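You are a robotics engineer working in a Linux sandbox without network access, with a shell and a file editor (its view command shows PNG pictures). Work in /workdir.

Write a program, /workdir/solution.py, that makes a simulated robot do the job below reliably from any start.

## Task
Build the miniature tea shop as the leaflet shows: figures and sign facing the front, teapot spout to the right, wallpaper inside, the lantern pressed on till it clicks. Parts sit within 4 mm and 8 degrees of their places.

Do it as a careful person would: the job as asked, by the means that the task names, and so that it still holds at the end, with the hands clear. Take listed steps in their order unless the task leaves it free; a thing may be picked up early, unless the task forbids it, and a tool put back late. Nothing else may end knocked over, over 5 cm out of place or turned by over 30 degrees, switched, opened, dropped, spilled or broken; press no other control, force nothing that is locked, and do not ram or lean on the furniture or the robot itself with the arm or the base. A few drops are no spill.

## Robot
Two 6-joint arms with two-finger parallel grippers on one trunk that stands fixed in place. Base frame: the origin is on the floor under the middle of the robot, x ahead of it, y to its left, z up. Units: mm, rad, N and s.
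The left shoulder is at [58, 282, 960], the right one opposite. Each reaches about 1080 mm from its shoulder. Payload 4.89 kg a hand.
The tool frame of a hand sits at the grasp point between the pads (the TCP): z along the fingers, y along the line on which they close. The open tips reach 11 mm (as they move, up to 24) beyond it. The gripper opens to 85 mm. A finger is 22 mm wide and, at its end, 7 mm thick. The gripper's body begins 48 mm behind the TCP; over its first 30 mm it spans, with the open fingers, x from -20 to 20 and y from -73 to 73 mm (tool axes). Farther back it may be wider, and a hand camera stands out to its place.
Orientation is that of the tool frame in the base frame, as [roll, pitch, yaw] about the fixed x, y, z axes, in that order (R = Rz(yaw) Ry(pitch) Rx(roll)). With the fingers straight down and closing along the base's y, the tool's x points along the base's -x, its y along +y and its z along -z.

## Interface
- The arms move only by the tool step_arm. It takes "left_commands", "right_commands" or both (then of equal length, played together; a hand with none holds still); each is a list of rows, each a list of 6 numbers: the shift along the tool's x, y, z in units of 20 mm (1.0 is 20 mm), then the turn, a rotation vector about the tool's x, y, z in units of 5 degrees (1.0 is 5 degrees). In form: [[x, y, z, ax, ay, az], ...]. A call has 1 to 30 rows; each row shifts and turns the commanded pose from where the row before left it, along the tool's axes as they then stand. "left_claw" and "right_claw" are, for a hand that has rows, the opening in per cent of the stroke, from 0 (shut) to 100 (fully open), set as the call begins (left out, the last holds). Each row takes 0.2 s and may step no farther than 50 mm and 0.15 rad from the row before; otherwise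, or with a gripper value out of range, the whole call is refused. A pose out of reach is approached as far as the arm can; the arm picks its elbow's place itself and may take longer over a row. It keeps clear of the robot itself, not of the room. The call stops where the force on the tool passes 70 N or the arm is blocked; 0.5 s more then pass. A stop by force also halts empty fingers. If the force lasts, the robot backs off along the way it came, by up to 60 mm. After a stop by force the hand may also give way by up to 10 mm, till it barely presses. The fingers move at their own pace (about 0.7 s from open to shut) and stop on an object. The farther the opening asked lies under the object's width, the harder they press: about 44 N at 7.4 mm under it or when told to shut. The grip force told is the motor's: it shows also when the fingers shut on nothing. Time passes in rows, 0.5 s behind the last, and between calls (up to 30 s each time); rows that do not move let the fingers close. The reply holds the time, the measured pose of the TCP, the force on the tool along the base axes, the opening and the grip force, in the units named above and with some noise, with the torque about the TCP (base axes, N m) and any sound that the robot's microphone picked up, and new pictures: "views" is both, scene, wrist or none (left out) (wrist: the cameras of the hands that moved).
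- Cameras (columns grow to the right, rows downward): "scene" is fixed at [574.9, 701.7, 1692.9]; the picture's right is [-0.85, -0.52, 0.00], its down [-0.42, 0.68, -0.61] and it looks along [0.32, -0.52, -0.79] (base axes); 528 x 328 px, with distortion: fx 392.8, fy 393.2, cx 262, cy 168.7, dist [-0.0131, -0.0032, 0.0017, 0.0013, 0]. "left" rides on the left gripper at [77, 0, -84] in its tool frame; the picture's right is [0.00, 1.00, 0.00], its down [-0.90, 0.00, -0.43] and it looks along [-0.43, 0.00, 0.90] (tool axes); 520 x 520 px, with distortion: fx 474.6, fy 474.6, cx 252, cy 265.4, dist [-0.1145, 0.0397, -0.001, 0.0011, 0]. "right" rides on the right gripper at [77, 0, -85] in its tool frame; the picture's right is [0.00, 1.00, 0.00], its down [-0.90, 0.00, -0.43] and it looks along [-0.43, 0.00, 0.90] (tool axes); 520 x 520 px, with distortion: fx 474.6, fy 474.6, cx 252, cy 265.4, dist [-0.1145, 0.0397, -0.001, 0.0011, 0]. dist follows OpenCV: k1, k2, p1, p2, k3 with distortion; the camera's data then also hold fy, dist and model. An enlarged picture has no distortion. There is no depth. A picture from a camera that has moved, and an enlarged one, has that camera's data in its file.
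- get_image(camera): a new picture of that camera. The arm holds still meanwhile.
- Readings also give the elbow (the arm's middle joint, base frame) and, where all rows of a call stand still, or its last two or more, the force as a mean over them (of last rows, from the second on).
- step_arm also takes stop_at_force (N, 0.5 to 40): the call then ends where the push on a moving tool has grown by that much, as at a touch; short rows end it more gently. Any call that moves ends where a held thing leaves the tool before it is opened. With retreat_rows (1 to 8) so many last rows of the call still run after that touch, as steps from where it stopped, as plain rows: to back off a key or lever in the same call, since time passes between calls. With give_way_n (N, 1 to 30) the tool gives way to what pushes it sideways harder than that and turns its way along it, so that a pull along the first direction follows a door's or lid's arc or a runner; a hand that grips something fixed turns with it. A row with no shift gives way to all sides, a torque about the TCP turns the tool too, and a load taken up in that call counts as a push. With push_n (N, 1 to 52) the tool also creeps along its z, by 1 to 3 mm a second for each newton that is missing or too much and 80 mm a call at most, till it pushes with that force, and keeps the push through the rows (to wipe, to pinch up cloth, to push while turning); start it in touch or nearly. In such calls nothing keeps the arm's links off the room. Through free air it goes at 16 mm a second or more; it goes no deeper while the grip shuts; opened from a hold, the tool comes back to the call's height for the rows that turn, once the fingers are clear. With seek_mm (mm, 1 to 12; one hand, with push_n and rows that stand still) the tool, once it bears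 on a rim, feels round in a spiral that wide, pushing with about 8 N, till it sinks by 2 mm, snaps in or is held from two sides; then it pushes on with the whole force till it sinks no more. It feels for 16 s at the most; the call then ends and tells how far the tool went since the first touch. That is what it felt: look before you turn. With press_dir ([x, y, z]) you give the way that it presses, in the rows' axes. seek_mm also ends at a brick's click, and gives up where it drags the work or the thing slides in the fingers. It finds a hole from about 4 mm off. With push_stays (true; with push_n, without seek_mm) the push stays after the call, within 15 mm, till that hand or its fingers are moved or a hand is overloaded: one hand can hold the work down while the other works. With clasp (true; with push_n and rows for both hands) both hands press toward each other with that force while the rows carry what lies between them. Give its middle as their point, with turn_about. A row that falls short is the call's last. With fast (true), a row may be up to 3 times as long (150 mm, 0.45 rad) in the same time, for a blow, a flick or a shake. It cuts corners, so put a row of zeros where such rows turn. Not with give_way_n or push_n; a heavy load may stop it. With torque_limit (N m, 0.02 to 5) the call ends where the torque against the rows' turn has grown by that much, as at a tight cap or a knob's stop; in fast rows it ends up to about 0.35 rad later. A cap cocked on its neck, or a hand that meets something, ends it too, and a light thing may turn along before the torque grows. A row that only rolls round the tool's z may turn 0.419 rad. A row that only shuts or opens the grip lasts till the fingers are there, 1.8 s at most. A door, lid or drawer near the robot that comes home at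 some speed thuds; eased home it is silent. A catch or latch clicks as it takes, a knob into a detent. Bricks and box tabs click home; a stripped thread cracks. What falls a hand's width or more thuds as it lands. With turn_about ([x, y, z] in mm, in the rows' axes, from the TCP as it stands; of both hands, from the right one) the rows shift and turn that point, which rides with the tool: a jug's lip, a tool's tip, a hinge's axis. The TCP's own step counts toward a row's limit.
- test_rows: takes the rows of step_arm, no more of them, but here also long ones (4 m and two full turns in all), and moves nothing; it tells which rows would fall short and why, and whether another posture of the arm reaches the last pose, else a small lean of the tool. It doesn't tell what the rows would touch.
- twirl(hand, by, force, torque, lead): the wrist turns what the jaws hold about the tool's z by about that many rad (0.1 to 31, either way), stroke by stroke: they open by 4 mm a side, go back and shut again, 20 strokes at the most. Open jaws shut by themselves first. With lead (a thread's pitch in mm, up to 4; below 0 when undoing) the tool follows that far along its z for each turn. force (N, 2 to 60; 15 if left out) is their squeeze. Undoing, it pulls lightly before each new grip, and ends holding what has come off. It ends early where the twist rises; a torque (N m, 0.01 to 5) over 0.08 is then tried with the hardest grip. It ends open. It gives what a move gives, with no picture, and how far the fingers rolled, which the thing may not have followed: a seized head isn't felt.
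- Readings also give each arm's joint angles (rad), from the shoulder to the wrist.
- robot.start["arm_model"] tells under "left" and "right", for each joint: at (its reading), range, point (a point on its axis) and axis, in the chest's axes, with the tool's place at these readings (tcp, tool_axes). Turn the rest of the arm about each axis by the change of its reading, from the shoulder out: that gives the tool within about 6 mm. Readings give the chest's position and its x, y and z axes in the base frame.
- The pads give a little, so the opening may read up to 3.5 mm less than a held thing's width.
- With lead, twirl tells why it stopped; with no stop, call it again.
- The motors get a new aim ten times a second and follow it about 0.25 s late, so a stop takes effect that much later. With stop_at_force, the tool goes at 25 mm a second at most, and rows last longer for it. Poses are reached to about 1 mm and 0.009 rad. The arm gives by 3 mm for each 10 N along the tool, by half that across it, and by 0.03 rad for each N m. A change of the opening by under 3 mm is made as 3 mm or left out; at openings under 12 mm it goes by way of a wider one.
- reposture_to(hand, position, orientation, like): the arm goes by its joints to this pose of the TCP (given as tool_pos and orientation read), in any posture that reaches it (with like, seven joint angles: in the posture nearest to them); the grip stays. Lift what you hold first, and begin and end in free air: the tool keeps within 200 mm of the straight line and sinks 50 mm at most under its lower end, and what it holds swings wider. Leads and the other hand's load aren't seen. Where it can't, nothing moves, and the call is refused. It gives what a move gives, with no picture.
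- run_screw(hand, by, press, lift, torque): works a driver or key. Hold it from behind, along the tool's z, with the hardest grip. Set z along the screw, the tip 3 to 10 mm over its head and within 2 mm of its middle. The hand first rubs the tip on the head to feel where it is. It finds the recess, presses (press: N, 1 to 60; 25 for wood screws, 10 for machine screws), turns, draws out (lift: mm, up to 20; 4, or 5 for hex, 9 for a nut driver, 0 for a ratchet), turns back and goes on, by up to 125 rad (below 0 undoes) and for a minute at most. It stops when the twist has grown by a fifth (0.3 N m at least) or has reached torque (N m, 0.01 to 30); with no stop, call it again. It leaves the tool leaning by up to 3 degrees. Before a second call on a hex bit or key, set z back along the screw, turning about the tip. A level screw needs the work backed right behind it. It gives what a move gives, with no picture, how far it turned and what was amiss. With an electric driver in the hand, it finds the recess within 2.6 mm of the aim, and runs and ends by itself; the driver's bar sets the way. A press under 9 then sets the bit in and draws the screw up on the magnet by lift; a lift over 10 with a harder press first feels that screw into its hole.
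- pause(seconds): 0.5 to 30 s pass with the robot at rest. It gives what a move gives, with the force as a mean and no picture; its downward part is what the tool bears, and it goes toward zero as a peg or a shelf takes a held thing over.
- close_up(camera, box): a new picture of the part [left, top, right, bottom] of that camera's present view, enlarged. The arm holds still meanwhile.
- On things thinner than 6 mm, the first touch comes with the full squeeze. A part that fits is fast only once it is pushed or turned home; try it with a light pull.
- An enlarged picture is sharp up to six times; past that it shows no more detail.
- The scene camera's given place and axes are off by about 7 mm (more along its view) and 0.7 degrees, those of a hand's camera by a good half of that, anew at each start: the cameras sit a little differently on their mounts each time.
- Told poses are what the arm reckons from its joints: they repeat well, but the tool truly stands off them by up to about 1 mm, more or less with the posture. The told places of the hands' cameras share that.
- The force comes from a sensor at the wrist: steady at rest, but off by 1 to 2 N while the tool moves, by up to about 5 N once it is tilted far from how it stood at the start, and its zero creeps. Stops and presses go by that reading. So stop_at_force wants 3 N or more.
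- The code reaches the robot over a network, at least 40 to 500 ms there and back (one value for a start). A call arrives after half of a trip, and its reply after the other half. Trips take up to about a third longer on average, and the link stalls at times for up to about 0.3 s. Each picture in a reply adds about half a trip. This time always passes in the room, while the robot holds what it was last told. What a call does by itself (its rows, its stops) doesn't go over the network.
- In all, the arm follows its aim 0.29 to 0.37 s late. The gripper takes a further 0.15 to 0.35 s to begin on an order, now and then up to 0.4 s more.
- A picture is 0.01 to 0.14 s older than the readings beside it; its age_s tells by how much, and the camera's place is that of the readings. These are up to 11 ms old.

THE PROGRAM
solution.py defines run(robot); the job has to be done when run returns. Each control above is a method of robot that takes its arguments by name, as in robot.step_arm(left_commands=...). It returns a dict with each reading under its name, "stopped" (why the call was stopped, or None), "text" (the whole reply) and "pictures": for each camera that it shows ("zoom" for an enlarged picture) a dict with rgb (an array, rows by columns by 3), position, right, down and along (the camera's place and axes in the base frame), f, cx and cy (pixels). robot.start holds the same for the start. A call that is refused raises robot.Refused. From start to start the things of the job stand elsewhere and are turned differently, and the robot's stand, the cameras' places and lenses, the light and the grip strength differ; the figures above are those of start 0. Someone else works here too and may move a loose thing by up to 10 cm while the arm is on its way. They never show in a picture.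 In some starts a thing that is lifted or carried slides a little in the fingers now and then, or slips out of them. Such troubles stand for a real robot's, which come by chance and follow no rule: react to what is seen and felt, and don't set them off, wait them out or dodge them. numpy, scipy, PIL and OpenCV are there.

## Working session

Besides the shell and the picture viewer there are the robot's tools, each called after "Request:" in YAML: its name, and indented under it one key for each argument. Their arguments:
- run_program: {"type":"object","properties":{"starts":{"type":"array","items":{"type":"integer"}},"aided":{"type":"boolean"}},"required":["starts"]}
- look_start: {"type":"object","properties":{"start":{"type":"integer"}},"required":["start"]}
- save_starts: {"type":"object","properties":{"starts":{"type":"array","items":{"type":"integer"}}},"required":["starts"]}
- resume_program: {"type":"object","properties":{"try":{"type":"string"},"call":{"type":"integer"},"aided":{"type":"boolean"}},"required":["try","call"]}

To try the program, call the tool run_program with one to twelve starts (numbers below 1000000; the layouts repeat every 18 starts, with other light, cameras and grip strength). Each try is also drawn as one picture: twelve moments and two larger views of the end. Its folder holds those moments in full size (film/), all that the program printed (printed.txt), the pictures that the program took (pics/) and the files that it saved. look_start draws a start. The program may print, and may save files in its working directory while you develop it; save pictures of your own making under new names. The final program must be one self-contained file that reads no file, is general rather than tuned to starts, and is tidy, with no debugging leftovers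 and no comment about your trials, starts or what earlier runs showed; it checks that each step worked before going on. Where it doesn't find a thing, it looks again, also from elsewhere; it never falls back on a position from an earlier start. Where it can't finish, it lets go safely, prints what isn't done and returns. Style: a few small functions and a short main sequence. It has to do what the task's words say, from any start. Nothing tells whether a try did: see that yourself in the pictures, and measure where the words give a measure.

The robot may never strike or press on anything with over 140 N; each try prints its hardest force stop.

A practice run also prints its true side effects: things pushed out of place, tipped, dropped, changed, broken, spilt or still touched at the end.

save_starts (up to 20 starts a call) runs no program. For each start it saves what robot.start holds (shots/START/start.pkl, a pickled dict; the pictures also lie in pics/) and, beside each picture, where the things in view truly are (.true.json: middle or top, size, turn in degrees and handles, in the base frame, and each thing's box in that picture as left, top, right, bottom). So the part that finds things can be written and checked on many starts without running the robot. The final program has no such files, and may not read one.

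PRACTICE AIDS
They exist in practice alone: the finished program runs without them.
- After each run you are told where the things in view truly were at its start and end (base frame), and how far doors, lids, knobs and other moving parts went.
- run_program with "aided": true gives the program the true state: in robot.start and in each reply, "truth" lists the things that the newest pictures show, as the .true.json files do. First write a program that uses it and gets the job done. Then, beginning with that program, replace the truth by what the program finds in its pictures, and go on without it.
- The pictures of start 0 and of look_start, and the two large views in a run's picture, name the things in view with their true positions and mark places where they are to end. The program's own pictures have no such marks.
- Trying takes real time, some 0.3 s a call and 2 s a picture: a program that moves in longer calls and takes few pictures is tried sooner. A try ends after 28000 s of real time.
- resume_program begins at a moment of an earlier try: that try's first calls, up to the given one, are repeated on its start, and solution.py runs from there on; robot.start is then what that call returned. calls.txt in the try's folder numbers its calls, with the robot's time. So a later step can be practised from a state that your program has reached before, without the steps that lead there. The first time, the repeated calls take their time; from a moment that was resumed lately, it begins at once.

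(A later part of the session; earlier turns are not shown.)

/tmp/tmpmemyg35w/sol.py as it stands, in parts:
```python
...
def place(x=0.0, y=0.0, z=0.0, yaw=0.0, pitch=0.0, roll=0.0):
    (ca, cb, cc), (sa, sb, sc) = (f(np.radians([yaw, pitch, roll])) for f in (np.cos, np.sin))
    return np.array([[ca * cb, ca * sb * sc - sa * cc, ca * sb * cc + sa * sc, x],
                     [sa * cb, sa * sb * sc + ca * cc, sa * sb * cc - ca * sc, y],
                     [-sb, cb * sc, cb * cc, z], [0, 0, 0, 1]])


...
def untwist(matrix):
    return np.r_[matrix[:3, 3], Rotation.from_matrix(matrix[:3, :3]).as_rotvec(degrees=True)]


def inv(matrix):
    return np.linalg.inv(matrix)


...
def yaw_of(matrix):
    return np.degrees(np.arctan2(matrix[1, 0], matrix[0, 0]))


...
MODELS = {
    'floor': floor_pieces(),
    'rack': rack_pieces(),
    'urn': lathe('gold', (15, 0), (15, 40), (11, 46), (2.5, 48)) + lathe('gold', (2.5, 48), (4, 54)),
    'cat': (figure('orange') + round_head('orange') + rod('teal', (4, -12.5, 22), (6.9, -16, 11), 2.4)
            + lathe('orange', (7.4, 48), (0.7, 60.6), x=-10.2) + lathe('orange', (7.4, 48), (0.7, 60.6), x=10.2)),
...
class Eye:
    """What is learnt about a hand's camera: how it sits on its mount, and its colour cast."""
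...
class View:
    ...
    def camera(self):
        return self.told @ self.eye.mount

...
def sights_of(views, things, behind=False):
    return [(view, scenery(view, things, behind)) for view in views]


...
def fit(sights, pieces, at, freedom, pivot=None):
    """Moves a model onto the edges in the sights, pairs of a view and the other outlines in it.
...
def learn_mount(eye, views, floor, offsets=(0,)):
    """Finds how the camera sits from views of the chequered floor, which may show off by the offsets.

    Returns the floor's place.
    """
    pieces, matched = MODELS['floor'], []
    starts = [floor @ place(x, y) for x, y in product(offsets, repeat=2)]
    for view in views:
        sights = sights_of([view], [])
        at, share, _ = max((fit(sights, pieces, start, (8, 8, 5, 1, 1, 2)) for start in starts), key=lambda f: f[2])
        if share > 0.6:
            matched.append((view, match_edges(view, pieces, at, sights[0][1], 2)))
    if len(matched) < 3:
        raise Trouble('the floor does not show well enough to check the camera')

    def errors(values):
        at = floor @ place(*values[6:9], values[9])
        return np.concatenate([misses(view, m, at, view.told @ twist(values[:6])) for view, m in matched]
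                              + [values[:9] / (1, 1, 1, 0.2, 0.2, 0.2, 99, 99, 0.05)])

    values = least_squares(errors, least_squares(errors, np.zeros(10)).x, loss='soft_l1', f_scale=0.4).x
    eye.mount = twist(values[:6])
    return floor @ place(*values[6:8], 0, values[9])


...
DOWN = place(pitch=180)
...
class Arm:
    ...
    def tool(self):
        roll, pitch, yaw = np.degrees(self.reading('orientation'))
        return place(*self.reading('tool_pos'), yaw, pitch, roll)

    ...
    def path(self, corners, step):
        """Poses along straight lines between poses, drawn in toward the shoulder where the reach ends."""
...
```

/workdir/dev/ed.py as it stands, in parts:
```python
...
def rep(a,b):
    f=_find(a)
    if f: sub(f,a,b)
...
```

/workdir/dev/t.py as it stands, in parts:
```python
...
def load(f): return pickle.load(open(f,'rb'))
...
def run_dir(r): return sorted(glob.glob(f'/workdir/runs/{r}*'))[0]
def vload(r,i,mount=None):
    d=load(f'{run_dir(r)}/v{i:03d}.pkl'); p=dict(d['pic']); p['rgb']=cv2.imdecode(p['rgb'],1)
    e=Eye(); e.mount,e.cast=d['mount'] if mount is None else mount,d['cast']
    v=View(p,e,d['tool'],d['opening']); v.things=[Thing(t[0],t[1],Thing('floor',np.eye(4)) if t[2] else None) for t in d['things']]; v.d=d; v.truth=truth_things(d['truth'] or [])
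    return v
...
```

```bash
cd /workdir/dev && cat > q.py <<'E'
from t import *
import sol
run=sys.argv[1]
fs=sorted(glob.glob(run_dir(run)+'/v0[0-3]*.pkl'))
V=[vload(run,i) for i in range(6,24)]
V=[v for v in V if 'survey' in ' '.join(v.d['by']) and 'seek' not in v.d['by']]
ck=load(run_dir(run)+'/ck_s.pkl'); floor=ck['things'][0][1]
tf=[t for v in V for t in v.truth if t.kind=='floor'][0].at
print('true',tf[:2,3],yaw_of(tf),'got',floor[:2,3],yaw_of(floor))
for h in('left','right'):
    vs=[v for v in V if v.d['hand']==h]; e=Eye(); e.mount,e.cast=ck['eyes'][h=='left']
    for v in vs: v.eye=e
    print(h,untwist(e.mount))
    for v in vs:
        at,share,n=fit(sights_of([v],[]),MODELS['floor'],floor,(8,8,5,1,1,2))
        g=Rotation.from_matrix((v.tool@DOWN)[:3,:3]).as_euler('xyz',degrees=True)
        print('  ',g.round(),np.linalg.norm(v.camera[:3,3]-floor[:3,3]).round(),untwist(inv(tf)@at),round(share,2),n)
E
python q.py 027_start118; grep "inspect floor" ../runs/027_start118/log.txt | cut -c1-120 | head -12;  grep -B1 "inspect floor" ../runs/027_start118/log.txt | grep pic | head -12
```

```text
true [794.  64.] -177.0 got [795.48  64.48] -176.94987458786892
left [ 3.42  0.61 -0.72 -0.3  -0.   -0.43]
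   [  -0.    0. -165.] 331.0 [-0.87  0.74  0.41 -0.03  0.08  0.03] 0.97 1930
   [  0.  -0. -70.] 331.0 [-1.19  0.53  0.15 -0.   -0.01  0.05] 0.93 1924
   [ 0. -0. 20.] 328.0 [-0.89  0.99  0.21  0.06 -0.01  0.02] 0.98 1922
   [   0.    0. -170.] 189.0 [-0.89  0.87 -0.12  0.02  0.08  0.02] 0.98 1455
   [  0.   0. -90.] 190.0 [-0.9   0.66 -0.22 -0.01  0.03  0.06] 0.99 1300
   [-0. -0. -0.] 190.0 [-1.    0.81  0.14  0.08 -0.01  0.01] 0.98 1429
   [-0. -0. 80.] 190.0 [-0.93  0.76  0.28  0.07  0.04  0.03] 0.97 1296
right [-4.87  7.01 -7.87  0.08 -0.01  0.17]
   [ -0.   0. -20.] 337.0 [-1.81 -0.42  6.17  0.1   0.38  0.05] 0.99 1936
   [ 0.  0. 70.] 337.0 [-1.86  0.49  5.7   0.24  0.36  0.02] 0.94 1940
   [ -0.  12. 165.] 337.0 [-1.27 -0.04  6.12  0.26  0.49 -0.01] 0.99 1948
   [ -0.  -0. -80.] 197.0 [-1.23 -0.53  6.01  0.07  0.42  0.05] 0.99 1240
   [-0.  0. -0.] 197.0 [-1.3  -0.56  5.9   0.14  0.33  0.06] 0.99 1451
   [ 0.  0. 90.] 197.0 [-1.34 -0.47  6.07  0.27  0.39  0.05] 0.97 1268
   [  0.  -0. 170.] 197.0 [-1.24 -0.62  6.07  0.19  0.52  0.05] 0.98 1369
[64|216]    inspect floor [ 0.6 -0.2  5.9  0.1  0.2 -0. ] 0.98 still [ 0.2 -0.4  0.9 -0.1 -1.1  0. ] [0.67] true [ 1.5 -
[186|572]    inspect floor [ 0.7 -1.1  5.7  0.1  0.3 -0.1] 0.98 SLID [0.  0.3 0.1 0.1 0.  4. ] [0.64] true [ 0.2  0.6 -0
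[220|660]    inspect floor [ 0.5 -0.9  5.8  0.1  0.3 -0.1] 0.94 still [ 0.  -0.1  0.2 -0.   0.1 -0. ] [0.64] true [ 2.6 
[255|751]    inspect floor [-0.4 -1.5  6.   0.1  0.2  0. ] 0.95 still [-0.3 -0.1  0.2 -0.1  0.2  0. ] [0.79] true [-2.6 
[284|820]    inspect floor [-0.6 -1.4  6.2  0.2  0.4  0. ] 0.92 still [-0.1 -0.2  0.8 -0.  -0.3  0. ] [0.68] true [ 2.7 
[370|1088]    inspect floor [ 0.4 -1.3  6.1  0.2  0.4 -0. ] 0.92 still [ 0.2 -0.1 -0.  -0.   0.1 -0. ] [0.69] true [ 3.3
[402|1163]    inspect floor [ 1.1  0.1  6.2  0.2  0.3 -0. ] 0.94 SLID [ 2.2 -0.  -0.6  0.3 -1.3 -6.6] [0.63] true [ 3.6 
[500|1463]    inspect floor [0.6 0.1 0.3 0.1 0.  0. ] 0.94 still [ 0.2 -0.2 -0.3 -0.  -0.3 -0.2] [0.68] true [ 0.1  0.  
[64|216]    pic v022 right inspect
[186|572]    pic v056 right inspect
[220|660]    pic v065 right inspect
[255|751]    pic v074 right inspect
[284|820]    pic v080 right inspect
[370|1088]    pic v104 right inspect
[402|1163]    pic v111 right inspect
[500|1463]    pic v139 left inspect
```

```bash
cd /workdir/dev && cat > /tmp/e.py <<'E'
from ed import *
rep("at = floor @ place(*values[6:9], values[9])\n        return","at = floor @ place(*values[6:8], 0, values[8])\n        return")
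rep("[values[:9] / (1, 1, 1, 0.2, 0.2, 0.2, 99, 99, 0.05)])","[values[:6] / (1, 1, 1, 0.2, 0.2, 0.2)])")
rep("least_squares(errors, np.zeros(10)).x","least_squares(errors, np.zeros(9)).x")
rep("return floor @ place(*values[6:8], 0, values[9])","return floor @ place(*values[6:8], 0, values[8])")
E
PYTHONPATH=. python /tmp/e.py; cat > t40.py <<'E'
from t import *
import sol
for d in sorted(sum([glob.glob(f'/workdir/runs/{p}*') for p in sys.argv[1:]],[])):
  run=d.split('/')[-1]
  if not os.path.exists(d+'/ck_s.pkl'): continue
  V=[vload(run,i) for i in range(6,24)]
  V=[v for v in V if 'survey' in ' '.join(v.d['by']) and 'seek' not in v.d['by']]
  ck=load(d+'/ck_s.pkl'); floor=ck['things'][0][1]
  tf=[t for v in V for t in v.truth if t.kind=='floor'][0].at; o=run[4:]
  for h in('left','right'):
    vs=[v for v in V if v.d['hand']==h]; e=Eye(); e.mount,e.cast=ck['eyes'][h=='left']; old=e.mount
    for v in vs: v.eye=e
    f=learn_mount(e,vs,floor)
    r=np.array([untwist(inv(f)@fit(sights_of([v],[]),MODELS['floor'],f,(8,8,5,1,1,2))[0]) for v in vs])
    o+=f' | {h[0]}{len(vs)} d{untwist(inv(old)@e.mount)[:3].round(1)} res{abs(r).max(0)[:3].round(1)} f{(f-tf)[:2,3].round(1)}'
  print(o,flush=True)
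E
python t40.py 026 027 021
```

```text
start72 | l7 d[-0.   0.2 -0.3] res[0.2 0.1 0.2] f[-0.1 -0.3] | r7 d[-0.   0.  -0.1] res[0.4 0.1 0.4] f[-0.8 -0.1]
start73 | l7 d[-0. -0.  0.] res[0.2 0.1 0.3] f[-0.3 -1.3] | r7 d[ 0.  -0.7  1.3] res[0.2 0.2 0.2] f[ 0.6 -1.3]
start76 | l7 d[-0.   0.1 -0.2] res[0.2 0.2 0.3] f[ 0.2 -0.8] | r7 d[-0.   0.  -0.1] res[0.2 0.2 0.2] f[ 0.1 -0.3]
start77 | l7 d[-0. -0.  0.] res[0.2 0.1 0.2] f[-0.8 -1. ] | r7 d[ 0.1 -0.6  1.1] res[0.7 0.1 0.4] f[-0.4 -0.4]
start79 | l7 d[ 0.1 -1.   1.3] res[0.7 0.5 0.4] f[ 1.4 -0.3] | r7 d[-0.1  0.3 -0.5] res[0.3 0.3 0.2] f[0.1 0.9]
start82 | l7 d[-0.  0. -0.] res[0.2 0.2 0.3] f[0.4 0.2] | r7 d[-0.   0.8 -1.4] res[0.2 0.2 0.3] f[ 0.7 -0.2]
start84 | l7 d[ 0. -0.  0.] res[0.3 0.2 0.1] f[ 0.2 -0.5] | r7 d[ 0.   0.1 -0.1] res[0.2 0.2 0.1] f[ 0.  -0.4]
start89 | l7 d[-0.  -0.2  0.3] res[0.1 0.2 0.2] f[0.3 0.4] | r7 d[ 0.  -0.1  0.1] res[0.2 0.2 0.4] f[-0.1  1. ]
start101 | l7 d[-0.  0. -0.] res[0.2 0.3 0.2] f[-0.4 -0.2] | r7 d[ 0.  -0.1  0.1] res[0.2 0.1 0.3] f[-0.2 -0.3]
start103 | l7 d[-0.  -0.1  0.3] res[0.1 0.1 0.3] f[-0.   0.2] | r7 d[-0.   0.2 -0.3] res[0.2 0.1 0.2] f[0.2 0.4]
start104 | l7 d[-0. -0.  0.] res[0.1 0.4 0.3] f[0.1 0.1] | r7 d[ 0. -0.  0.] res[0.2 0.2 0.4] f[-0.3  0.4]
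start105 | l7 d[-0.  0. -0.] res[0.3 0.2 0.2] f[ 0.4 -0.2] | r7 d[-0.   0.4 -0.5] res[0.4 0.2 0.3] f[ 0.8 -0.2]
start106 | l7 d[ 0.   0.1 -0.2] res[0.2 0.3 0.3] f[-0.2  0. ] | r7 d[ 0.  -0.2  0.3] res[0.3 0.2 0.2] f[-0.  -0.1]
start96 | l7 d[-0. -0.  0.] res[0.2 0.2 0.3] f[0.1 1.2] | r7 d[ 0.  -0.1  0.1] res[0.1 0.3 0.2] f[-0.2 -0.1]
start98 | l7 d[ 0.  -0.   0.1] res[0.3 0.2 0.2] f[-0.1  0.6] | r7 d[ 0.  -0.1  0.3] res[0.1 0.2 0.2] f[-0.3  0.9]
start99 | l7 d[-0.  -0.2  0.3] res[0.2 0.4 0.4] f[0.3 0.2] | r7 d[ 0.  -0.2  0.3] res[0.2 0.4 0.2] f[-0.   0.3]
start108 | l7 d[ 0.  -0.2  0.3] res[0.2 0.2 0.2] f[0.2 0.1] | r7 d[ 0.1 -0.5  0.7] res[0.2 0.4 0.3] f[0.1 0.1]
start109 | l7 d[-0.  -0.8  1.1] res[0.2 0.2 0.2] f[ 0.6 -0.6] | r7 d[ 0.   0.3 -0.5] res[0.2 0.3 0.3] f[-0.1  0.5]
start110 | l7 d[ 0.   1.3 -2.3] res[0.2 0.3 0.5] f[ 0.1 -0.7] | r7 d[-0.   1.1 -1.9] res[0.2 0.4 0.2] f[-0.2 -1.2]
start111 | l7 d[-0.   0.3 -0.6] res[0.2 0.2 0.3] f[ 0.2 -0.3] | r7 d[-0.   0.1 -0.2] res[0.1 0.1 0.3] f[ 0.  -0.2]
start112 | l7 d[ 0.  -0.9  1.4] res[0.3 0.6 0.4] f[ 0.2 -1.8] | r7 d[ 0.  -0.5  1. ] res[0.4 0.3 0.2] f[0.7 0.1]
start113 | l7 d[-0.  -0.1  0.2] res[0.1 0.1 0.2] f[-0.2 -0.5] | r7 d[-0.  0. -0.] res[0.3 0.2 0.5] f[-0.7  0.4]
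start115 | l7 d[-0.   0.7 -0.9] res[0.2 0.2 0.3] f[-0.1 -0.3] | r7 d[ 0.  -0.2  0.4] res[0.1 0.4 0.3] f[ 1.3 -1.2]
start118 | l7 d[-0.  0. -0.] res[0.2 0.2 0.4] f[ 1.  -0.7] | r7 d[-0.2 -3.4  5.5] res[0.7 0.7 0.4] f[1.6 0.5]
```

```bash
cd /workdir; python dev/sum.py 027_start108 | cut -c1-170
```

```text
== 027_start108
: [0|0] INJECTED plan {'bush': [0.7502517000195297], 'short wall': [0.6976474550860993]}
table: [365|1070] inspect floor [-0.1 -0.6 0.6 0.1 -0 -0.1] 0.98 SLID [-0.3 0.9 1.2 4.3 2.5 0 ] [0.27] true [ 0.2 -1.8 -1.9 -0 0 ]
table: [371|1088] seek [-0.2, -2.2, -0.7] it sank and bears again, or
table: [375|1093] refit table(711.9,216.5,762,138.6) m0.54 d[-2.8 2.7 -0 ]
table: [375|1093] sits table False [-2.8 2.7 -0 0 0 0 ]
table: [383|1123] placed table true-meant [ 0.4 -4.5 0 -0 0 ]
frog: [415|1215] MOVED frog(722.2,-166.9,740,19.7) [-51.7 73.7 -0.3 -2.7 0 ]
frog: [415|1215] refit frog(722.2,-166.9,740,19.7) m0.00 d[-0 0 -0] FAILED
frog: [415|1215] !! TROUBLE the frog is not where it was
frog: [418|1226] take_stock
frog: [434|1275] refit frog(722.2,-166.9,740,19.7) m0.00 d[-0 0 -0] FAILED
bush: [560|1634] INJECTED DROP bush (723.8,70.9,869.4,114.3)
bush: [564|1642] !! TROUBLE the right hand was stopped on its way (injected drop)
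bush: [566|1650] take_stock
bush: [590|1736] fallen? bush m0.45 n186 [764.3 71.4 784 ] up [-0.2 0.2 10 ] lean 2 true [-1 -0.2 0.2 0 0 ] 4 13s
bush: [599|1779] fallen? bush m0.45 n498 [763.8 71.3 784.3] up [-0.1 -0.2 10 ] lean 1 true [-1 -0.1 -0.2 -0 0 ] 8 23s
bush: [599|1779] hunted bush(764.1,71,762.4,77.4) None fallen
bush: [599|1779] rescue NONE
bush: [599|1779] !! TROUBLE there is no way to get at the bush
bush: [601|1818] take_stock
bush: [624|1902] fallen? bush m0.44 n184 [763.7 71.4 783.8] up [ 0.3 0.5 10 ] lean 3 true [-1.4 0.2 0.5 -0 0 ] 4 14s
bush: [633|1944] fallen? bush m0.43 n485 [763.7 71.3 784.4] up [ 0.1 0.2 10 ] lean 1 true [-0.8 0.1 -0.2 -0 0 ] 8 38s
bush: [633|1944] hunted bush(763.9,70.8,762.4,-124.3) None fallen
bush: [633|1944] rescue NONE
bush: [633|1944] rescue shove right (724.7,51.1,790.3,40.7) y-139t-12r0 [22.5 10.8]
bush: [649|2032] fallen? bush m0.40 n144 [774.8 71.7 784.3] up [-0 0.1 10 ] lean 1 true [-1 0.3 -0.2 0 0 ] 4 18s
bush: [658|2072] fallen? bush m0.42 n408 [774.6 71.7 784.5] up [-0 0.1 10 ] lean 1 true [-0.8 0.3 -0.5 0 0 ] 8 47s
bush: [658|2072] hunted bush(774.8,71.7,762.5,-106.8) None fallen
bush: [658|2072] rescue right w34 c3.5 y113t-0r-1>y-140t0r0 (735,-100,740,0) up [0 0 1]
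press_lantern: [721|2250] {'push_n': 25} heard: snap
press_lantern: [722|2253] take_stock
long wall: [782|2439] seek [-1, 1.3, -6.1] it sank and bears again, or
long wall: [782|2439] lowered long wall True [ 0.1 -0.3 3.6 0.2 -1 0.2]
short wall: [804|2495] {'left_claw': 28.352941176470587} heard: thud
short wall: [805|2497] INJECTED DROP short wall (811.7,282.7,1026.7,163.7)
short wall: [809|2504] !! TROUBLE the left hand was stopped on its way (injected drop)
short wall: [810|2509] take_stock
short wall: [812|2516] MOVED frog(720.6,261,780,-99.8) [-63.4 14.6 -51.3 6.8 83 ]
short wall: [820|2542] MOVED stool(720.6,261,762,-99.8) [-23.6 12 -0.5 -0 88 ]
short wall: [833|2590] fallen? short wall m0.24 n439 [795.9 270.8 767.9] up [-0.1 10 0.5] lean 87 true None 4 12s
short wall: [842|2629] fallen? short wall m0.25 n1036 [795.4 271.1 766.5] up [-0 10 0.2] lean 89 true None 8 20s
short wall: [842|2629] hunted short wall(830.6,329.3,765.2,-31.2) None fallen
short wall: [842|2629] rescue left w68 c1.2 y59t-1r0>y-0t-0r0 (753,-75,744,-90) up [0 1 0]
short wall: [844|2662] MOVED short wall(830.6,329.3,765.2,-31.2) [-3 -4.4 -0.5 -0.8 90 ]
short wall: [872|2736] fallen? short wall m0.35 n799 [685.6 -74.5 744.2] up [-0.1 10 0.1] lean 89 true [-0.7 -0.5 -0.1 0.3 90 ] 4 9s
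short wall: [881|2774] fallen? short wall m0.38 n1897 [685.4 -74.5 744.1] up [ 0 10 0.1] lean 90 true [-0.5 -0.5 -0.1 0.3 90 ] 8 16s
short wall: [881|2774] hunted short wall(753.4,-74.8,743.7,-90.3) None fallen
short wall: [881|2774] placed short wall true-meant [ 0 0 0 0 90]
short wall: [881|2774] rescue left w68 c3.8 y-0t30r-0>y168t-60r0 (971.6,495.4,750,77.5) up [0 0 1] R
short wall: [904|2859] inspect rack [ 0 -0.3 0.4 0 0 0.1] 0.99 aside [ 0 1.9 0.5 0.5 -0 0.1] [0.82] [0.81, 0.49] true [ 0.9 0.6 -1 -0.3 0 ]
short wall: [922|2908] fallen? short wall m0.37 n696 [972.5 495.7 818.2] up [-0 -0.1 10 ] lean 0 true [-0.5 -0.7 -0.1 0.1 0 ] 4 12s
short wall: [931|2949] fallen? short wall m0.37 n1736 [972.5 495.8 818.5] up [ 0 -0.1 10 ] lean 0 true [-0.5 -0.8 -0.5 0 0 ] 8 17s
short wall: [931|2949] hunted short wall(973,495.7,750,78) rack
short wall: [956|3031] seek [0.3, -0.5, -11.4] it sank and bears again, or
slide rack: [1014|3192] refit sign(886.1,458.5,750,-102.7) m0.26 d[-3.2 0.8 -0.3]
sign: [1081|3370] end; real 3896
```

```bash
cd /workdir && for d in runs/018* runs/019* runs/02[0167]*; do awk -v d=${d#runs/} '/\] +seize /{k=$3" "$4; sub(/\(.*/,"",k); n++; t0=$1} /left the tool/{match($0,/pos \[[^]]*\]/); print d, "grip#" n, k, t0, $1, substr($0,RSTART,RLENGTH)}' $d/log.txt; done
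```

```text
021_start72 grip#27 sign [747|1862] [758|1888] pos [884.9, 459.1, 860.4]
021_start73 grip#7 counter [204|525] [215|550] pos [789.4, -378.3, 841.7]
021_start73 grip#23 short wall [645|1536] [663|1578] pos [698.7, -136.5, 1008.2]
021_start73 grip#23 short wall [645|1536] [675|1609] 
021_start76 grip#23 short wall [638|1640] [651|1670] pos [836.7, 248.5, 1028.5]
021_start76 grip#23 short wall [638|1640] [651|1670] 
021_start77 grip#9 counter [248|690] [262|731] pos [747.5, 10.5, 883.9]
021_start77 grip#9 counter [248|690] [262|731] 
021_start82 grip#22 short wall [681|1726] [694|1758] pos [922.9, 65.8, 1007.4]
021_start82 grip#22 short wall [681|1726] [694|1758] 
021_start84 grip#20 long wall [563|1413] [574|1438] pos [939.9, 394.7, 934.6]
026_start101 grip#4 cat [122|343] [135|372] pos [777.5, 91.9, 892.9]
026_start98 grip#25 awning [754|2029] [765|2054] pos [752.7, 222.5, 932.3]
026_start98 grip#25 awning [754|2029] [769|2061] 
```

```bash
cd /workdir && python dev/sum.py 027_start109 027_start110 | cut -c1-150 | grep -v "take_stock$"
```

```text
== 027_start109
: [0|0] INJECTED plan {'table': [0.721363413249797], 'short wall': [0.313334496015677]}
slide floor: [52|203] MOVED urn(669,-155.3,740,0) [ 38 -44.7 0 -0 0 ]
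slide floor: [52|203] refit urn(669,-155.3,740,0) m0.00 d[0 0 0] FAILED
slide floor: [52|203] !! TROUBLE the urn is not where it was
slide floor: [69|256] refit urn(669,-155.3,740,0) m0.00 d[0 0 0] FAILED
dresser: [207|613] seek [2.2, 1.6, -9] it sank and bears again, or
table: [341|938] INJECTED DROP table (732,-42.3,890.8,127.5)
table: [345|944] !! TROUBLE the right hand was stopped on its way (injected drop)
table: [370|1037] fallen? table m0.18 n112 [ 671.6 -128.5 769.4] up [5.3 0.8 8.5] lean 32 true [ 1 -0.5 8.4 -0 180 ] 4 33s
table: [379|1080] fallen? table m0.29 n529 [ 676 -130.1 751.1] up [ 0.1 0.1 10 ] lean 1 true [ -0.2 -1.2 28.9 -0 180 ] 8 38s
table: [379|1080] hunted table(675.9,-130.3,733.1,-163.8) None fallen
table: [379|1080] rescue NONE
table: [379|1080] !! TROUBLE there is no way to get at the table
table: [384|1128] MOVED table(675.9,-130.3,733.1,-163.8) [ -0.2 -1.2 28.9 -0 180 ]
table: [406|1208] fallen? table m0.32 n238 [ 676.1 -130.2 751.1] up [ 0.1 0.2 10 ] lean 1 true [ -0.1 -1.1 28.8 -0 180 ] 4 18s
table: [415|1251] fallen? table m0.28 n575 [ 676 -129.8 751 ] up [ 0.1 -0.1 10 ] lean 1 true [ -0.2 -1.2 29 -0 180 ] 8 25s
table: [415|1251] hunted table(675.7,-129.7,733,-153.6) None fallen
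table: [415|1251] rescue NONE
table: [415|1251] rescue shove right (644.8,-82.7,789.2,-33.6) y146t-35r0 [ 75.7 -152.2]
table: [428|1320] fallen? table m0.10 n69 [ 664.8 -121.1 762.2] up [-5.1 5.6 6.5] lean 49 true [ 11.9 -13.5 14.8 0 180 ] 4 22s
table: [428|1320] hunted tableNone None
table: [428|1320] !! TROUBLE the table is not where it was put
table: [444|1384] fallen? table m0.15 n22 [813.4 25.6 964.7] up [-0.3 -7.2 -6.9] lean 134 true [-136.8 -166.6 -181.9 -0 180 ] 6 15s
table: [453|1438] fallen? table m0.25 n99 [ 680.3 -137.9 782 ] up [ 0 0.1 -10 ] lean 180 true [ -0.4 -0.1 -1.9 0 180 ] 4 14s
table: [462|1480] fallen? table m0.18 n252 [ 679.7 -137.5 779.6] up [ 0 0 -10] lean 180 true [ 0.3 -0.5 0.5 0 180 ] 8 25s
table: [462|1480] hunted tableNone None
table: [496|1626] !! TROUBLE not found: table
table: [497|1632] TROUBLE GAVE UP not found: table
lamp post: [623|1936] !! TROUBLE the right hand was stopped on its way (stopped in row 6 (right hand): the force on the tool changed by as much as was
lamp post: [663|2058] !! TROUBLE the right hand was stopped on its way (stopped in row 6 (right hand): the force on the tool changed by as much as was
lamp post: [700|2175] !! TROUBLE the right hand was stopped on its way (stopped in row 6 (right hand): the force on the tool changed by as much as was
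lamp post: [733|2294] seek [2.6, 6, -7.4]~ right {'push_n': 10, 'seek
lamp post: [733|2294] lowered lamp post False [-5.5 1.9 28.8 -1.2 -0.2 1.7]
lamp post: [741|2313] inspect floor [ 0.1 0.2 -0.8 -0 0.1 -0 ] 0.82 still [ 1 -0.2 0.4 -0 -0.2 -0 ] aside [ 0.2 -0.1 -3.8 -0 -0.5 -0 ] [0.75, 0.77] [0
lamp post: [743|2326] seek [4.1, 2.7, -27.8] it sank and bears again, or
lamp post: [743|2326] lowered lamp post True [-8.9 3.7 -4.2 -2.6 0.6 1.7]
lamp post: [747|2332] MOVED lamp post(696.4,-157,762,-86.5) [ 24.6 -15 -28.5 -0 100 ]
lamp post: [747|2332] refit lamp post(696.4,-157,762,-86.5) m0.00 d[0 0 0] FAILED
lamp post: [753|2348] way lamp post m0.01 [-0.6 0.5 0 ] 3
lamp post: [753|2348] !! TROUBLE the lamp post is not where it should be
lamp post: [753|2348] placed lamp post true-meant [ 24.6 -15 -28.5 -0 100 ]
lamp post: [755|2357] end; real 2842
== 027_start110
: [0|0] INJECTED plan {'dresser': [0.5482615561230688], 'long wall': [0.6665511799876611], 'sign': [0.9499122575912708]}
urn: [81|297] inspect floor [ 0.9 0.2 -1.6 -0.1 0.1 -0.1] 0.97 SLID [ 0 1.4 -3 1.2 -0.3 0 ] [0.6] true [-0.7 0.3 3.6 -0 0 ]
cat: [116|388] seek [0.4, 1.3, -9] it sank and bears again, or
cat: [116|388] lowered cat True [ 0.8 2.1 2.1 0.9 0.1 -0.3]
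dresser: [145|463] {'right_claw': 80.11764705882352} heard: thud
dresser: [146|466] INJECTED DROP dresser (702.5,9.5,904.9,-89.9)
dresser: [150|472] !! TROUBLE the right hand was stopped on its way (injected drop)
dresser: [175|567] fallen? dresser m0.47 n564 [695 -82.4 774.2] up [-0 -0.1 10 ] lean 0 true [-0 0.4 1.8 -0.1 0 ] 4 17s
dresser: [184|611] fallen? dresser m0.45 n1369 [694.8 -82.4 774.4] up [-0 -0 10] lean 0 true [ 0.2 0.4 1.6 -0.1 0 ] 8 32s
dresser: [184|611] hunted dresser(694.8,-82.6,740,1.1) None
dresser: [209|698] lowered dresser True [ 0.2 -0.4 2 0 0.1 -0.1]
counter: [249|818] placed counter true-meant [ 3 -0.1 0 1 0 ]
counter: [267|877] seek [0.4, -7.9, -0.4]~ right {'push_n': 10, 'seek
counter: [278|911] refit floor(791.7,81.9,762,-2.1) m0.36 d[ 0.2 -7.4 0.1]
counter: [278|911] placed counter true-meant [-0 -7.3 0 0.2 0 ]
cake: [293|953] lowered cake True [ 0.3 0.1 2.2 0.2 -0 -0.2]
teapot: [322|1023] lowered teapot True [-0.2 0.1 2.1 -0 0.1 -0 ]
stool: [351|1109] seek [-1.6, -1.2, -3.1] it sank and bears again, or
table: [372|1149] lowered table True [-0.5 0.3 2.2 0.1 -0.2 -0 ]
stool: [392|1191] seek [-2.2, 0.8, -9.4] it sank and bears again, or
rabbit: [464|1387] placed rabbit true-meant [ 0.3 3.5 -0.4 -1.1 0 ]
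plant pot: [482|1436] lowered plant pot True [-0.3 -0.4 2 0.1 -0.1 -0.2]
bush: [523|1522] lowered bush True [ 0.4 -0.4 2 0.2 0.1 -0.3]
press_lantern: [550|1590] {'push_n': 15} heard: snap
slide rack: [569|1667] refit sign(861.4,393.8,750,-80) m0.19 d[ 0.8 -0.3 -0.6]
slide rack: [580|1694] MOVED long wall(953.3,403.6,750,-79.6) [-7.3 1.4 0 -0.4 6 ]
slide rack: [584|1706] refit long wall(952.5,405.7,750,-79.4) m0.04 d[0 0 0] FAILED
long wall: [587|1719] refit long wall(952.5,405.7,750,-79.4) m0.09 d[0 0 0] FAILED
long wall: [587|1719] !! TROUBLE the long wall is not where it was
long wall: [612|1808] fallen? long wall m0.17 n1893 [936.8 405.2 860.3] up [-0 -7.2 -6.9] lean 134 true [ 9.2 -0.2 -47.3 179.7 6 ] 4 17s
long wall: [621|1853] fallen? long wall m0.19 n2633 [939.9 405.5 858.9] up [-0 -5.3 -8.5] lean 148 true [ 6.1 -0.5 -45.9 179.7 6 ] 8 39s
long wall: [621|1853] hunted long wallNone None
long wall: [624|1895] MOVED long wall(941.8,402.8,740,100.4) [ 4.2 2.2 10 179.6 6 ]
long wall: [628|1908] way long wall m0.23 [ 0.1 2.5 179.9] 3
long wall: [631|1921] MOVED long wall(939.3,402.5,740,-79.7) [ 6.7 2.5 10 -0.3 6 ]
long wall: [641|1940] {'left_claw': 28.352941176470587} heard: thud
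long wall: [642|1942] INJECTED DROP long wall (805.8,184,1021.5,172.8)
long wall: [646|1949] !! TROUBLE the left hand was stopped on its way (injected drop)
long wall: [649|1961] MOVED cat(793.4,132.7,762,-1.9) [-7.2 -9.2 2.7 5.9 27 ]
long wall: [662|2000] refit rack(881,391.5,762,-80.1) m0.43 d[ -0.2 -11.4 -0.5]
long wall: [670|2035] fallen? long wall m0.41 n1366 [818.9 202.3 785.7] up [1.8 9.2 3.4] lean 70 true [ 0.1 0.7 2.3 -0.2 71 ] 4 14s
long wall: [679|2076] fallen? long wall m0.41 n2641 [818.7 202.3 785.7] up [-1.8 9.2 -3.4] lean 110 true [ 0.3 0.7 2.3 179.8 71 ] 8 62s
long wall: [679|2076] hunted long wall(803.7,145,807,169.2) None fallen
long wall: [679|2076] rescue NONE
long wall: [679|2076] !! TROUBLE there is no way to get at the long wall
long wall: [682|2117] MOVED long wall(803.7,145,807,169.2) [ 0.3 0.7 2.3 179.8 71 ]
long wall: [703|2192] fallen? long wall m0.41 n1365 [818.8 202.5 785.6] up [1.8 9.2 3.4] lean 70 true [ 0.2 0.5 2.4 -0.2 71 ] 4 22s
long wall: [712|2235] fallen? long wall m0.40 n2585 [818.8 202.4 785.5] up [-1.8 9.2 -3.4] lean 110 true [ 0.2 0.6 2.5 179.8 71 ] 8 39s
long wall: [712|2235] hunted long wall(803.8,145,806.8,169.2) None fallen
long wall: [712|2235] rescue NONE
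long wall: [712|2235] !! TROUBLE there is no way to get at the long wall
long wall: [713|2268] end; real 2736
```

```bash
cd /workdir && python dev/sum.py 027_start113 | cut -c1-150 | grep -v "take_stock$" | grep "^bush"; cat src/27_hunt.py src/45_rescue.py
```

```text
bush: [526|1452] {'right_claw': 57.411764705882355} heard: thud
bush: [527|1454] INJECTED DROP bush (834.8,-191.8,889.9,145.7)
bush: [531|1461] !! TROUBLE the right hand was stopped on its way (injected drop)
bush: [556|1552] fallen? bush m0.00 n4 [ 834.8 -194 884.3] up [-0 10 0] lean 90 true [ 143.6 -321.1 -128.3 -0 96 ] 4 12s
bush: [556|1552] hunted bushNone None
bush: [558|1571] MOVED bush(988.6,-504.8,740,0) [-5.6 -7.2 -6 -0 96 ]
bush: [558|1571] refit bush(985.3,-504.4,740,0) m0.23 d[-3.3 0.4 0 ]
bush: [566|1587] !! TROUBLE the fingers did not close on the bush
bush: [571|1604] MOVED bush(985.3,-504.4,740,0) [ -6.3 -2.6 -8 -0 112 ]
bush: [588|1671] refit bush(979,-501.3,740,0) m0.18 d[-3.5 2.1 0 ]
bush: [606|1724] seek [0, 0.4, 0]~ right {'push_n': 10, 'seek
bush: [606|1724] lowered bush False [-0 -1.2 10.1 -0.2 0.1 1.1]
bush: [615|1762] seek [-0.1, 0.1, -0.1]~ right {'push_n': 10, 'seek
bush: [615|1762] lowered bush False [ 0.4 0.5 11.3 -0.2 0 -0.8]
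bush: [624|1799] seek [0.1, 0.3, -0.1]~ right {'push_n': 10, 'seek
bush: [624|1799] lowered bush False [ 0.5 -0.2 11.5 0 0.3 0.6]
bush: [637|1843] seek [0.1, 0, -0.1]~ right {'push_n': 10, 'seek
bush: [637|1843] lowered bush False [ 0 -0.1 11.3 0 0.2 -0.4]
bush: [647|1883] seek [0.7, 0, 0]~ right {'push_n': 10, 'seek
bush: [647|1883] lowered bush False [-1.8 -0.8 12.2 0.1 -0 -0 ]
bush: [657|1909] lowered bush True [ 0.5 0.3 2.2 -0.1 -0.2 -0.2]
bush: [660|1914] !! TROUBLE the bush does not go into its place
bush: [677|1969] refit bush(979.9,-496.2,740,0) m0.58 d[0.9 5 0 ]
bush: [699|2048] seek [0.1, 0.7, 0]~ right {'push_n': 10, 'seek
bush: [699|2048] lowered bush False [ 0.4 -0.6 9.7 -0.1 0.3 0.8]
bush: [706|2066] inspect floor [-0.1 0.2 -0.1 0 -0 0 ] 0.92 still [-0.4 0.6 -1.3 1.2 1 0 ] aside [ 1.6 -2 0.5 -0.1 -0.1 -0 ] [0.77, 0.84] [0.19, 0.13]
bush: [708|2086] seek [0.4, 0.2, 0]~ right {'push_n': 10, 'seek
bush: [708|2086] lowered bush False [-0.3 -1.1 10.5 -0.3 -0.1 0.1]
bush: [721|2130] seek [-0.3, 0.1, -0.1]~ right {'push_n': 10, 'seek
bush: [721|2130] lowered bush False [ 0.1 -0.1 9.7 -0.3 0.1 0.8]
bush: [734|2174] seek [0.2, 0.4, 0]~ right {'push_n': 10, 'seek
bush: [734|2174] lowered bush False [-0.3 -0.5 10.6 -0.2 0.1 1.1]
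bush: [747|2218] seek [-0.4, 0.2, -0.1]~ right {'push_n': 10, 'seek
bush: [747|2218] lowered bush False [-0.4 0.1 10.5 -0.1 0.3 0.2]
bush: [757|2246] !! TROUBLE the bush does not go into its place
bush: [759|2254] TROUBLE GAVE UP the bush does not go into its place
# ---------------------------------------------------------------- finding what has fallen

@lru_cache(None)
def skin(kind, count):
    """Points spread over a model's surface, their normals, the names of their colours, and the area of each."""
    hulls = [(piece.colour, ConvexHull(piece.points)) for piece in MODELS[kind] if not piece.normal]
    corners = np.vstack([hull.points[hull.simplices] for _, hull in hulls])
    areas = np.cumsum(np.linalg.norm(np.cross(*(corners[:, 1:] - corners[:, :1]).transpose(1, 0, 2)), axis=1))
    chosen = np.searchsorted(areas, (np.arange(count) + 0.5) * areas[-1] / count)
    points = np.einsum('nk,nkc->nc', np.random.default_rng(0).dirichlet((1, 1, 1), count), corners[chosen])
    normals = np.vstack([hull.equations[:, :3] for _, hull in hulls])[chosen]
    colours = np.array([colour for colour, hull in hulls for _ in hull.simplices], object)[chosen]
    for piece in (piece for piece in MODELS[kind] if piece.normal):
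        inside = (points > piece.points.min(0) - 0.6) & (points < piece.points.max(0) + 0.6)
        colours[inside.all(1) & (normals @ piece.normal > 0.9)] = piece.colour
    return points, normals, colours, areas[-1] / count / 2


def novelty(view, known, colours, area):
    """For each colour a picture: positive where it shows unexpectedly, negative where bare ground shows."""
    def likeness(tones, hue, shade):
        return np.exp(-(((smooth - tones) / (hue, hue, shade)) ** 2).sum(2))

    smooth = cv2.medianBlur(view.raw_tones, 5)
    labels, tones = paint(scenery(view, known))
    ground = paint(outlines(view, patch('table', (600, 1060), area[1] + (-50, 50), (TABLE,), None), place()))[0] >= 0
    wanted, expected = view.shown & (ground | (labels >= 0)), tones[labels]
    for same in [wanted & (expected[..., 2] == value) for value in np.unique(expected[wanted, 2])]:
        expected[same] = np.median(smooth[same], 0)
    odd = cv2.morphologyEx(1 - likeness(expected, 0.045, 0.5), cv2.MORPH_OPEN, np.ones((5, 5)))
    bare = paint(scenery(view, [thing for thing in known if thing.kind not in FOOT]))[0] < 0
    return wanted * np.array([odd * likeness(TONES[colour] + view.eye.cast, 0.25, 0.5) * (0.4 + 0.6 * bare)
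                              - 1.5 * (1 - odd) * bare for colour in colours])


def likely_places(views, kind, known, area):
    """Places in an area, turned any way, at which a kind of thing would explain what is new in the views."""
    random, middle, terrain = np.random.default_rng(0), middle_of(kind), Terrain(known)
    points, normals, colours, _ = skin(kind, 130)
    names, layer = np.unique(colours, return_inverse=True)
    maps, points = [novelty(view, known, names, area) for view in views], points - middle

    def scores(turns, centres):
        spots, facing = (np.float32(v @ turns.as_matrix().transpose(0, 2, 1)) for v in (points, normals))
        centres[:, 2] = np.maximum(centres[:, 2], TABLE - spots[..., 2].min(1))
        spots += centres[:, None]
        total = -((terrain.heights(spots)[0] - spots[..., 2]) / 12).clip(0, 1).sum(1)
        for view, evidence in zip(views, maps):
            toward = view.camera[:3, 3] - centres
            weights = (facing @ np.float32(toward / np.linalg.norm(toward, axis=1)[:, None])[..., None])[..., 0]
            total += (evidence[(layer, *view.pixels(spots))] * weights.clip(0)).sum(1)
        return total

    turns = Rotation.random(30000, random)
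    centres = random.uniform(*np.vstack([area, (TABLE, TABLE + 160)]).T, (400000, 3))
    shown = sum(evidence.max(0)[view.pixels(centres)] for view, evidence in zip(views, maps))
    centres = centres[np.argsort(-shown)[np.geomspace(100, len(centres), len(turns)).astype(int) - 100]]
    best = np.argsort(-scores(turns, centres))
    for spread in np.geomspace(25, 1.5, 14):
        top = np.abs(turns[best].as_matrix()[:, 2]).argmax(1)
        best = np.concatenate([best[top == axis][:int(6 + 4 * spread)] for axis in range(3)])
        changes = random.normal(0, spread, (len(best), 40, 6)) * random.uniform(0.2, 1, (len(best), 40, 1))
        changes[:, 0] = 0
        parents, changes = np.repeat(best, 40), changes.reshape(-1, 6)
        turns = Rotation.from_rotvec(1.5 * changes[:, 3:], degrees=True) * turns[parents]
        centres = centres[parents] + changes[:, :3]
        merits = scores(turns, centres).reshape(-1, 40)
        best = (merits.argmax(1) + 40 * np.arange(len(merits)))[np.argsort(-merits.max(1))]
    return [twist(np.r_[centres[i], turns[i].as_rotvec(degrees=True)]) @ place(*-middle) for i in best]


def fit_fallen(views, kind, known, area, *guesses):
    """The best fit in an area, or at a guess, for a thing that may lie or lean in any way."""
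    sights, middle, starts = sights_of(views, known), place(*middle_of(kind)), []
    for at in (*guesses, *likely_places(views, kind, known, area)):
        for flip in (place(), place(yaw=180), place(pitch=180), place(roll=180)):
            start = at @ middle @ flip
            if len(starts) < 32 and all(np.linalg.norm(untwist(inv(other) @ start)) > 10 for other in starts):
                starts.append(start)
    best = best_of(fit_freely(sights, kind, start @ inv(middle), 8) for start in starts)
    rolls = [place(roll=roll) for roll in range(0, 360, 45)]
    for nudge in rolls + [twist(six) for six in np.random.default_rng(0).normal(0, 3, (16, 6))]:
        best = best_of([best, fit_freely(sights, kind, best.at @ middle @ nudge @ inv(middle), 4)])
    return best


def fit_freely(sights, kind, at, play):
    turn = 0 if SYMMETRY[kind] == 0 else play
    at, share, count = fit(sights, posed(kind, at), at, (play,) * 5 + (turn,), at @ place(*middle_of(kind)))
    return Fit(at, 0.5 * share * min(count / 25, 1), count)


# ---------------------------------------------------------------- picking up what has fallen

BOXES = {'dresser': (52, 24, 73), 'counter': (110, 30, 31), 'long wall': (260, 8, 126), 'short wall': (68, 8, 126),
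         'sign': (90, 5, 44), 'awning': (276, 52, 10)}
SLOTS = {'long wall': [(0, 60)], 'short wall': [(x, 60) for x in (-60, 0, 60)], 'sign': [(-70, 0), (70, 0), (0, 60)]}
SECOND_HOLDS = {'table': [(28, 5)], 'lamp post': [(11, 45)], 'rabbit': [(30, 9)], 'cat': [(30, 9)], 'frog': [(30, 9)]}
LYING = (place(pitch=90), place(pitch=-90), place(roll=90), place(roll=-90))


@lru_cache(None)
def free_grips(kind):
    """Like grips, but from all round the thing."""
    pairs = [(width, [(0, 0, z)], [place(yaw=yaw) for yaw in range(0, 180, 10)], list(product((0, -7, 7), (7, 3.5))))
             for width, z in [(HOLDS[kind][0].width, HOLDS[kind][0].z)] + SECOND_HOLDS.get(kind, [])]
    if kind in BOXES:
        pairs, size = [], np.array(BOXES[kind])
        for axis, frame in enumerate((place(yaw=90), place(), place(roll=90))):
            offsets = (size / 2 - 14).clip(0) * (np.arange(3) != axis)
            spots = sorted(set(product(*np.outer(offsets, (-1, 0, 1)) + [[0], [0], [size[2] / 2]])))
            if size[axis] < 75:
                pairs.append((size[axis], spots, [frame], [(0, z) for z in (14, 9, *np.arange(6, -11, -0.8))]))
    result = []
    for width, spots, frames, tips in pairs:
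        turns = np.array([frame @ hand_pose(0, 0, 0, yaw, tilt) for frame in frames for yaw in ALONG
                          for tilt in range(0, 360, 15)])
        poses = [place(*spot) @ turns @ place(x, 0, z - tip_reach(width)) for spot in spots for x, z in tips]
        costs = [np.linalg.norm(spot - middle_of(kind)) / 100 + abs(x) / 10 for spot in spots for x, _ in tips]
        result.append((width, np.vstack(poses), np.repeat(costs, len(turns))))
    return result


def contact_costs(kind, poses, width):
    """The less of a thing the pads touch the higher; infinite where it would meet another part of the hand."""
    points, _, _, area = skin(kind, 6000)
    x, y, z = ((points - poses[:, None, :3, 3]) @ poses[:, :3, :3]).transpose(2, 0, 1)
    behind = tip_reach(width) - z
    inside = (np.abs(x) < 11) & (behind > 0)
    touched = area * np.minimum(*((inside & (side * y > width / 2 - 1.5)).sum(1) for side in (-1, 1)))
    clash = (behind > np.where(np.abs(x) < 24, 45, 90)) & (np.abs(x) < 105) | inside & (np.abs(y) > width / 2 + 1.5)
    return np.where(clash.any(1) | (touched < 12), np.inf, 80 / touched.clip(1))


def slant_costs(poses):
    """The hand should point down, with its camera on the upper side and its pads upright."""
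    camera, roll, down = poses[:, 2, 0], poses[:, 2, 1], -poses[:, 2, 2]
    costs = np.where(camera > 0, 2, 4) * camera ** 2 + 4 * roll ** 2
    return np.where(down > 0.45, costs, np.inf)


def endwise_costs(terrain, arm, poses, openings):
    return np.max([terrain.costs(arm, poses @ place(z=-back), openings, HOVER - back)
                   for back in (0, HOVER / 2, HOVER)], 0)


def pickups(arms, thing, terrain):
    """For each arm and width: the grips that it has room for on a fallen thing, and their costs."""
    result = []
    for arm, (width, poses, costs) in product(arms, free_grips(thing.kind)):
        costs = costs + slant_costs(thing.at @ poses)
        able = costs < np.inf
        costs[able] += endwise_costs(terrain, arm, thing.at @ poses[able], (width, width + 12))
        able = costs < np.inf
        result.append((arm, width, poses[able], costs[able] + contact_costs(thing.kind, poses[able], width)))
    return result


def turning_plan(options, goals, terrain):
    """The cheapest way to put a thing at one of the goals, which have the same side up, by the pickups; or None."""
    plans = []
    for arm, width, poses, costs in options if len(goals) else []:
        costs = costs + slant_costs(goals[0] @ poses) + 199 * np.abs((goals[0] @ poses)[:, 2, 1])
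        chosen = [i for i in np.argsort(costs)[:40] if costs[i] < 20]
        for rank, goal in enumerate(goals if chosen else []):
            total = costs[chosen] + endwise_costs(terrain, arm, goal @ poses[chosen], (width, width + 8))
            plans.append(Plan(total.min() + rank / len(goals), arm, width, poses[chosen][total.argmin()], goal, True))
    return min((plan for plan in plans if plan.cost < np.inf), key=lambda plan: plan.cost, default=None)


def shoving_plan(arms, thing, others):
    """The arm, its place to begin at and the shift that push a fallen thing to where it is easiest to pick up."""
    before, terrain, best = Terrain(others + [thing]), Terrain(others), (np.inf, None)
    turns = np.array([hand_pose(0, 0, 0, yaw, tilt) @ place(z=-tip_reach(0))
                      for yaw in range(0, 360, 15) for tilt in TILTS])
    turns[:, 2, 3] += 2 + 11 * np.abs(turns[:, 2, 0])
    x, y, _ = thing.at[:3, np.abs(thing.at[2, :3]).argmin()]
    level = place(*thing.middle[:2], 0, np.degrees(np.arctan2(y, x)))
    for bearing, distance in product(range(0, 360, 30), (25, 60, 110, 170)):
        frame = level @ place(yaw=bearing)
        shifts = np.array([frame @ place(x) @ inv(frame) for x in np.linspace(0, distance, 8)])
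        depths = terrain.depths(shifts @ thing.at, cage(thing.kind))[0]
        if depths.max() > max(depths[0], 0) + 2 or (shifts[-1] @ frame)[0, 3] < AREA[0][0] + 120:
            continue
        x, y, z = apply(inv(frame) @ thing.at, skin(thing.kind, 6000)[0]).T
        rear = x[np.abs(y) < 8].min()
        height = max(TABLE, z[(np.abs(y) < 8) & (x < rear + 4)].min())
        starts = frame @ place(rear - 22, 0, height) @ turns
        options = pickups(arms, Thing(thing.kind, shifts[-1] @ thing.at), terrain)
        ease = min(costs.min(initial=np.inf) for *_, costs in options) + distance / 100
        for arm in arms if ease < best[0] else []:
            costs = np.max([before.costs(arm, starts, (0,))] + [terrain.costs(arm, s @ starts, (0,)) for s in shifts], 0)
            costs += ease + slant_costs(starts)
            if costs.min() < best[0]:
                best = (costs.min(), (arm, starts[costs.argmin()], shifts[-1]))
    if not best[1]:
        raise Trouble(f'there is no way to get at the {thing.kind}')
    return best[1]


def resting(kind, attitude):
    """A thing in that attitude, set on the origin."""
    corners = apply(attitude, corners_of(kind))
    return place(*-(corners.min(0) + corners.max(0))[:2] / 2, -corners[:, 2].min()) @ attitude
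```

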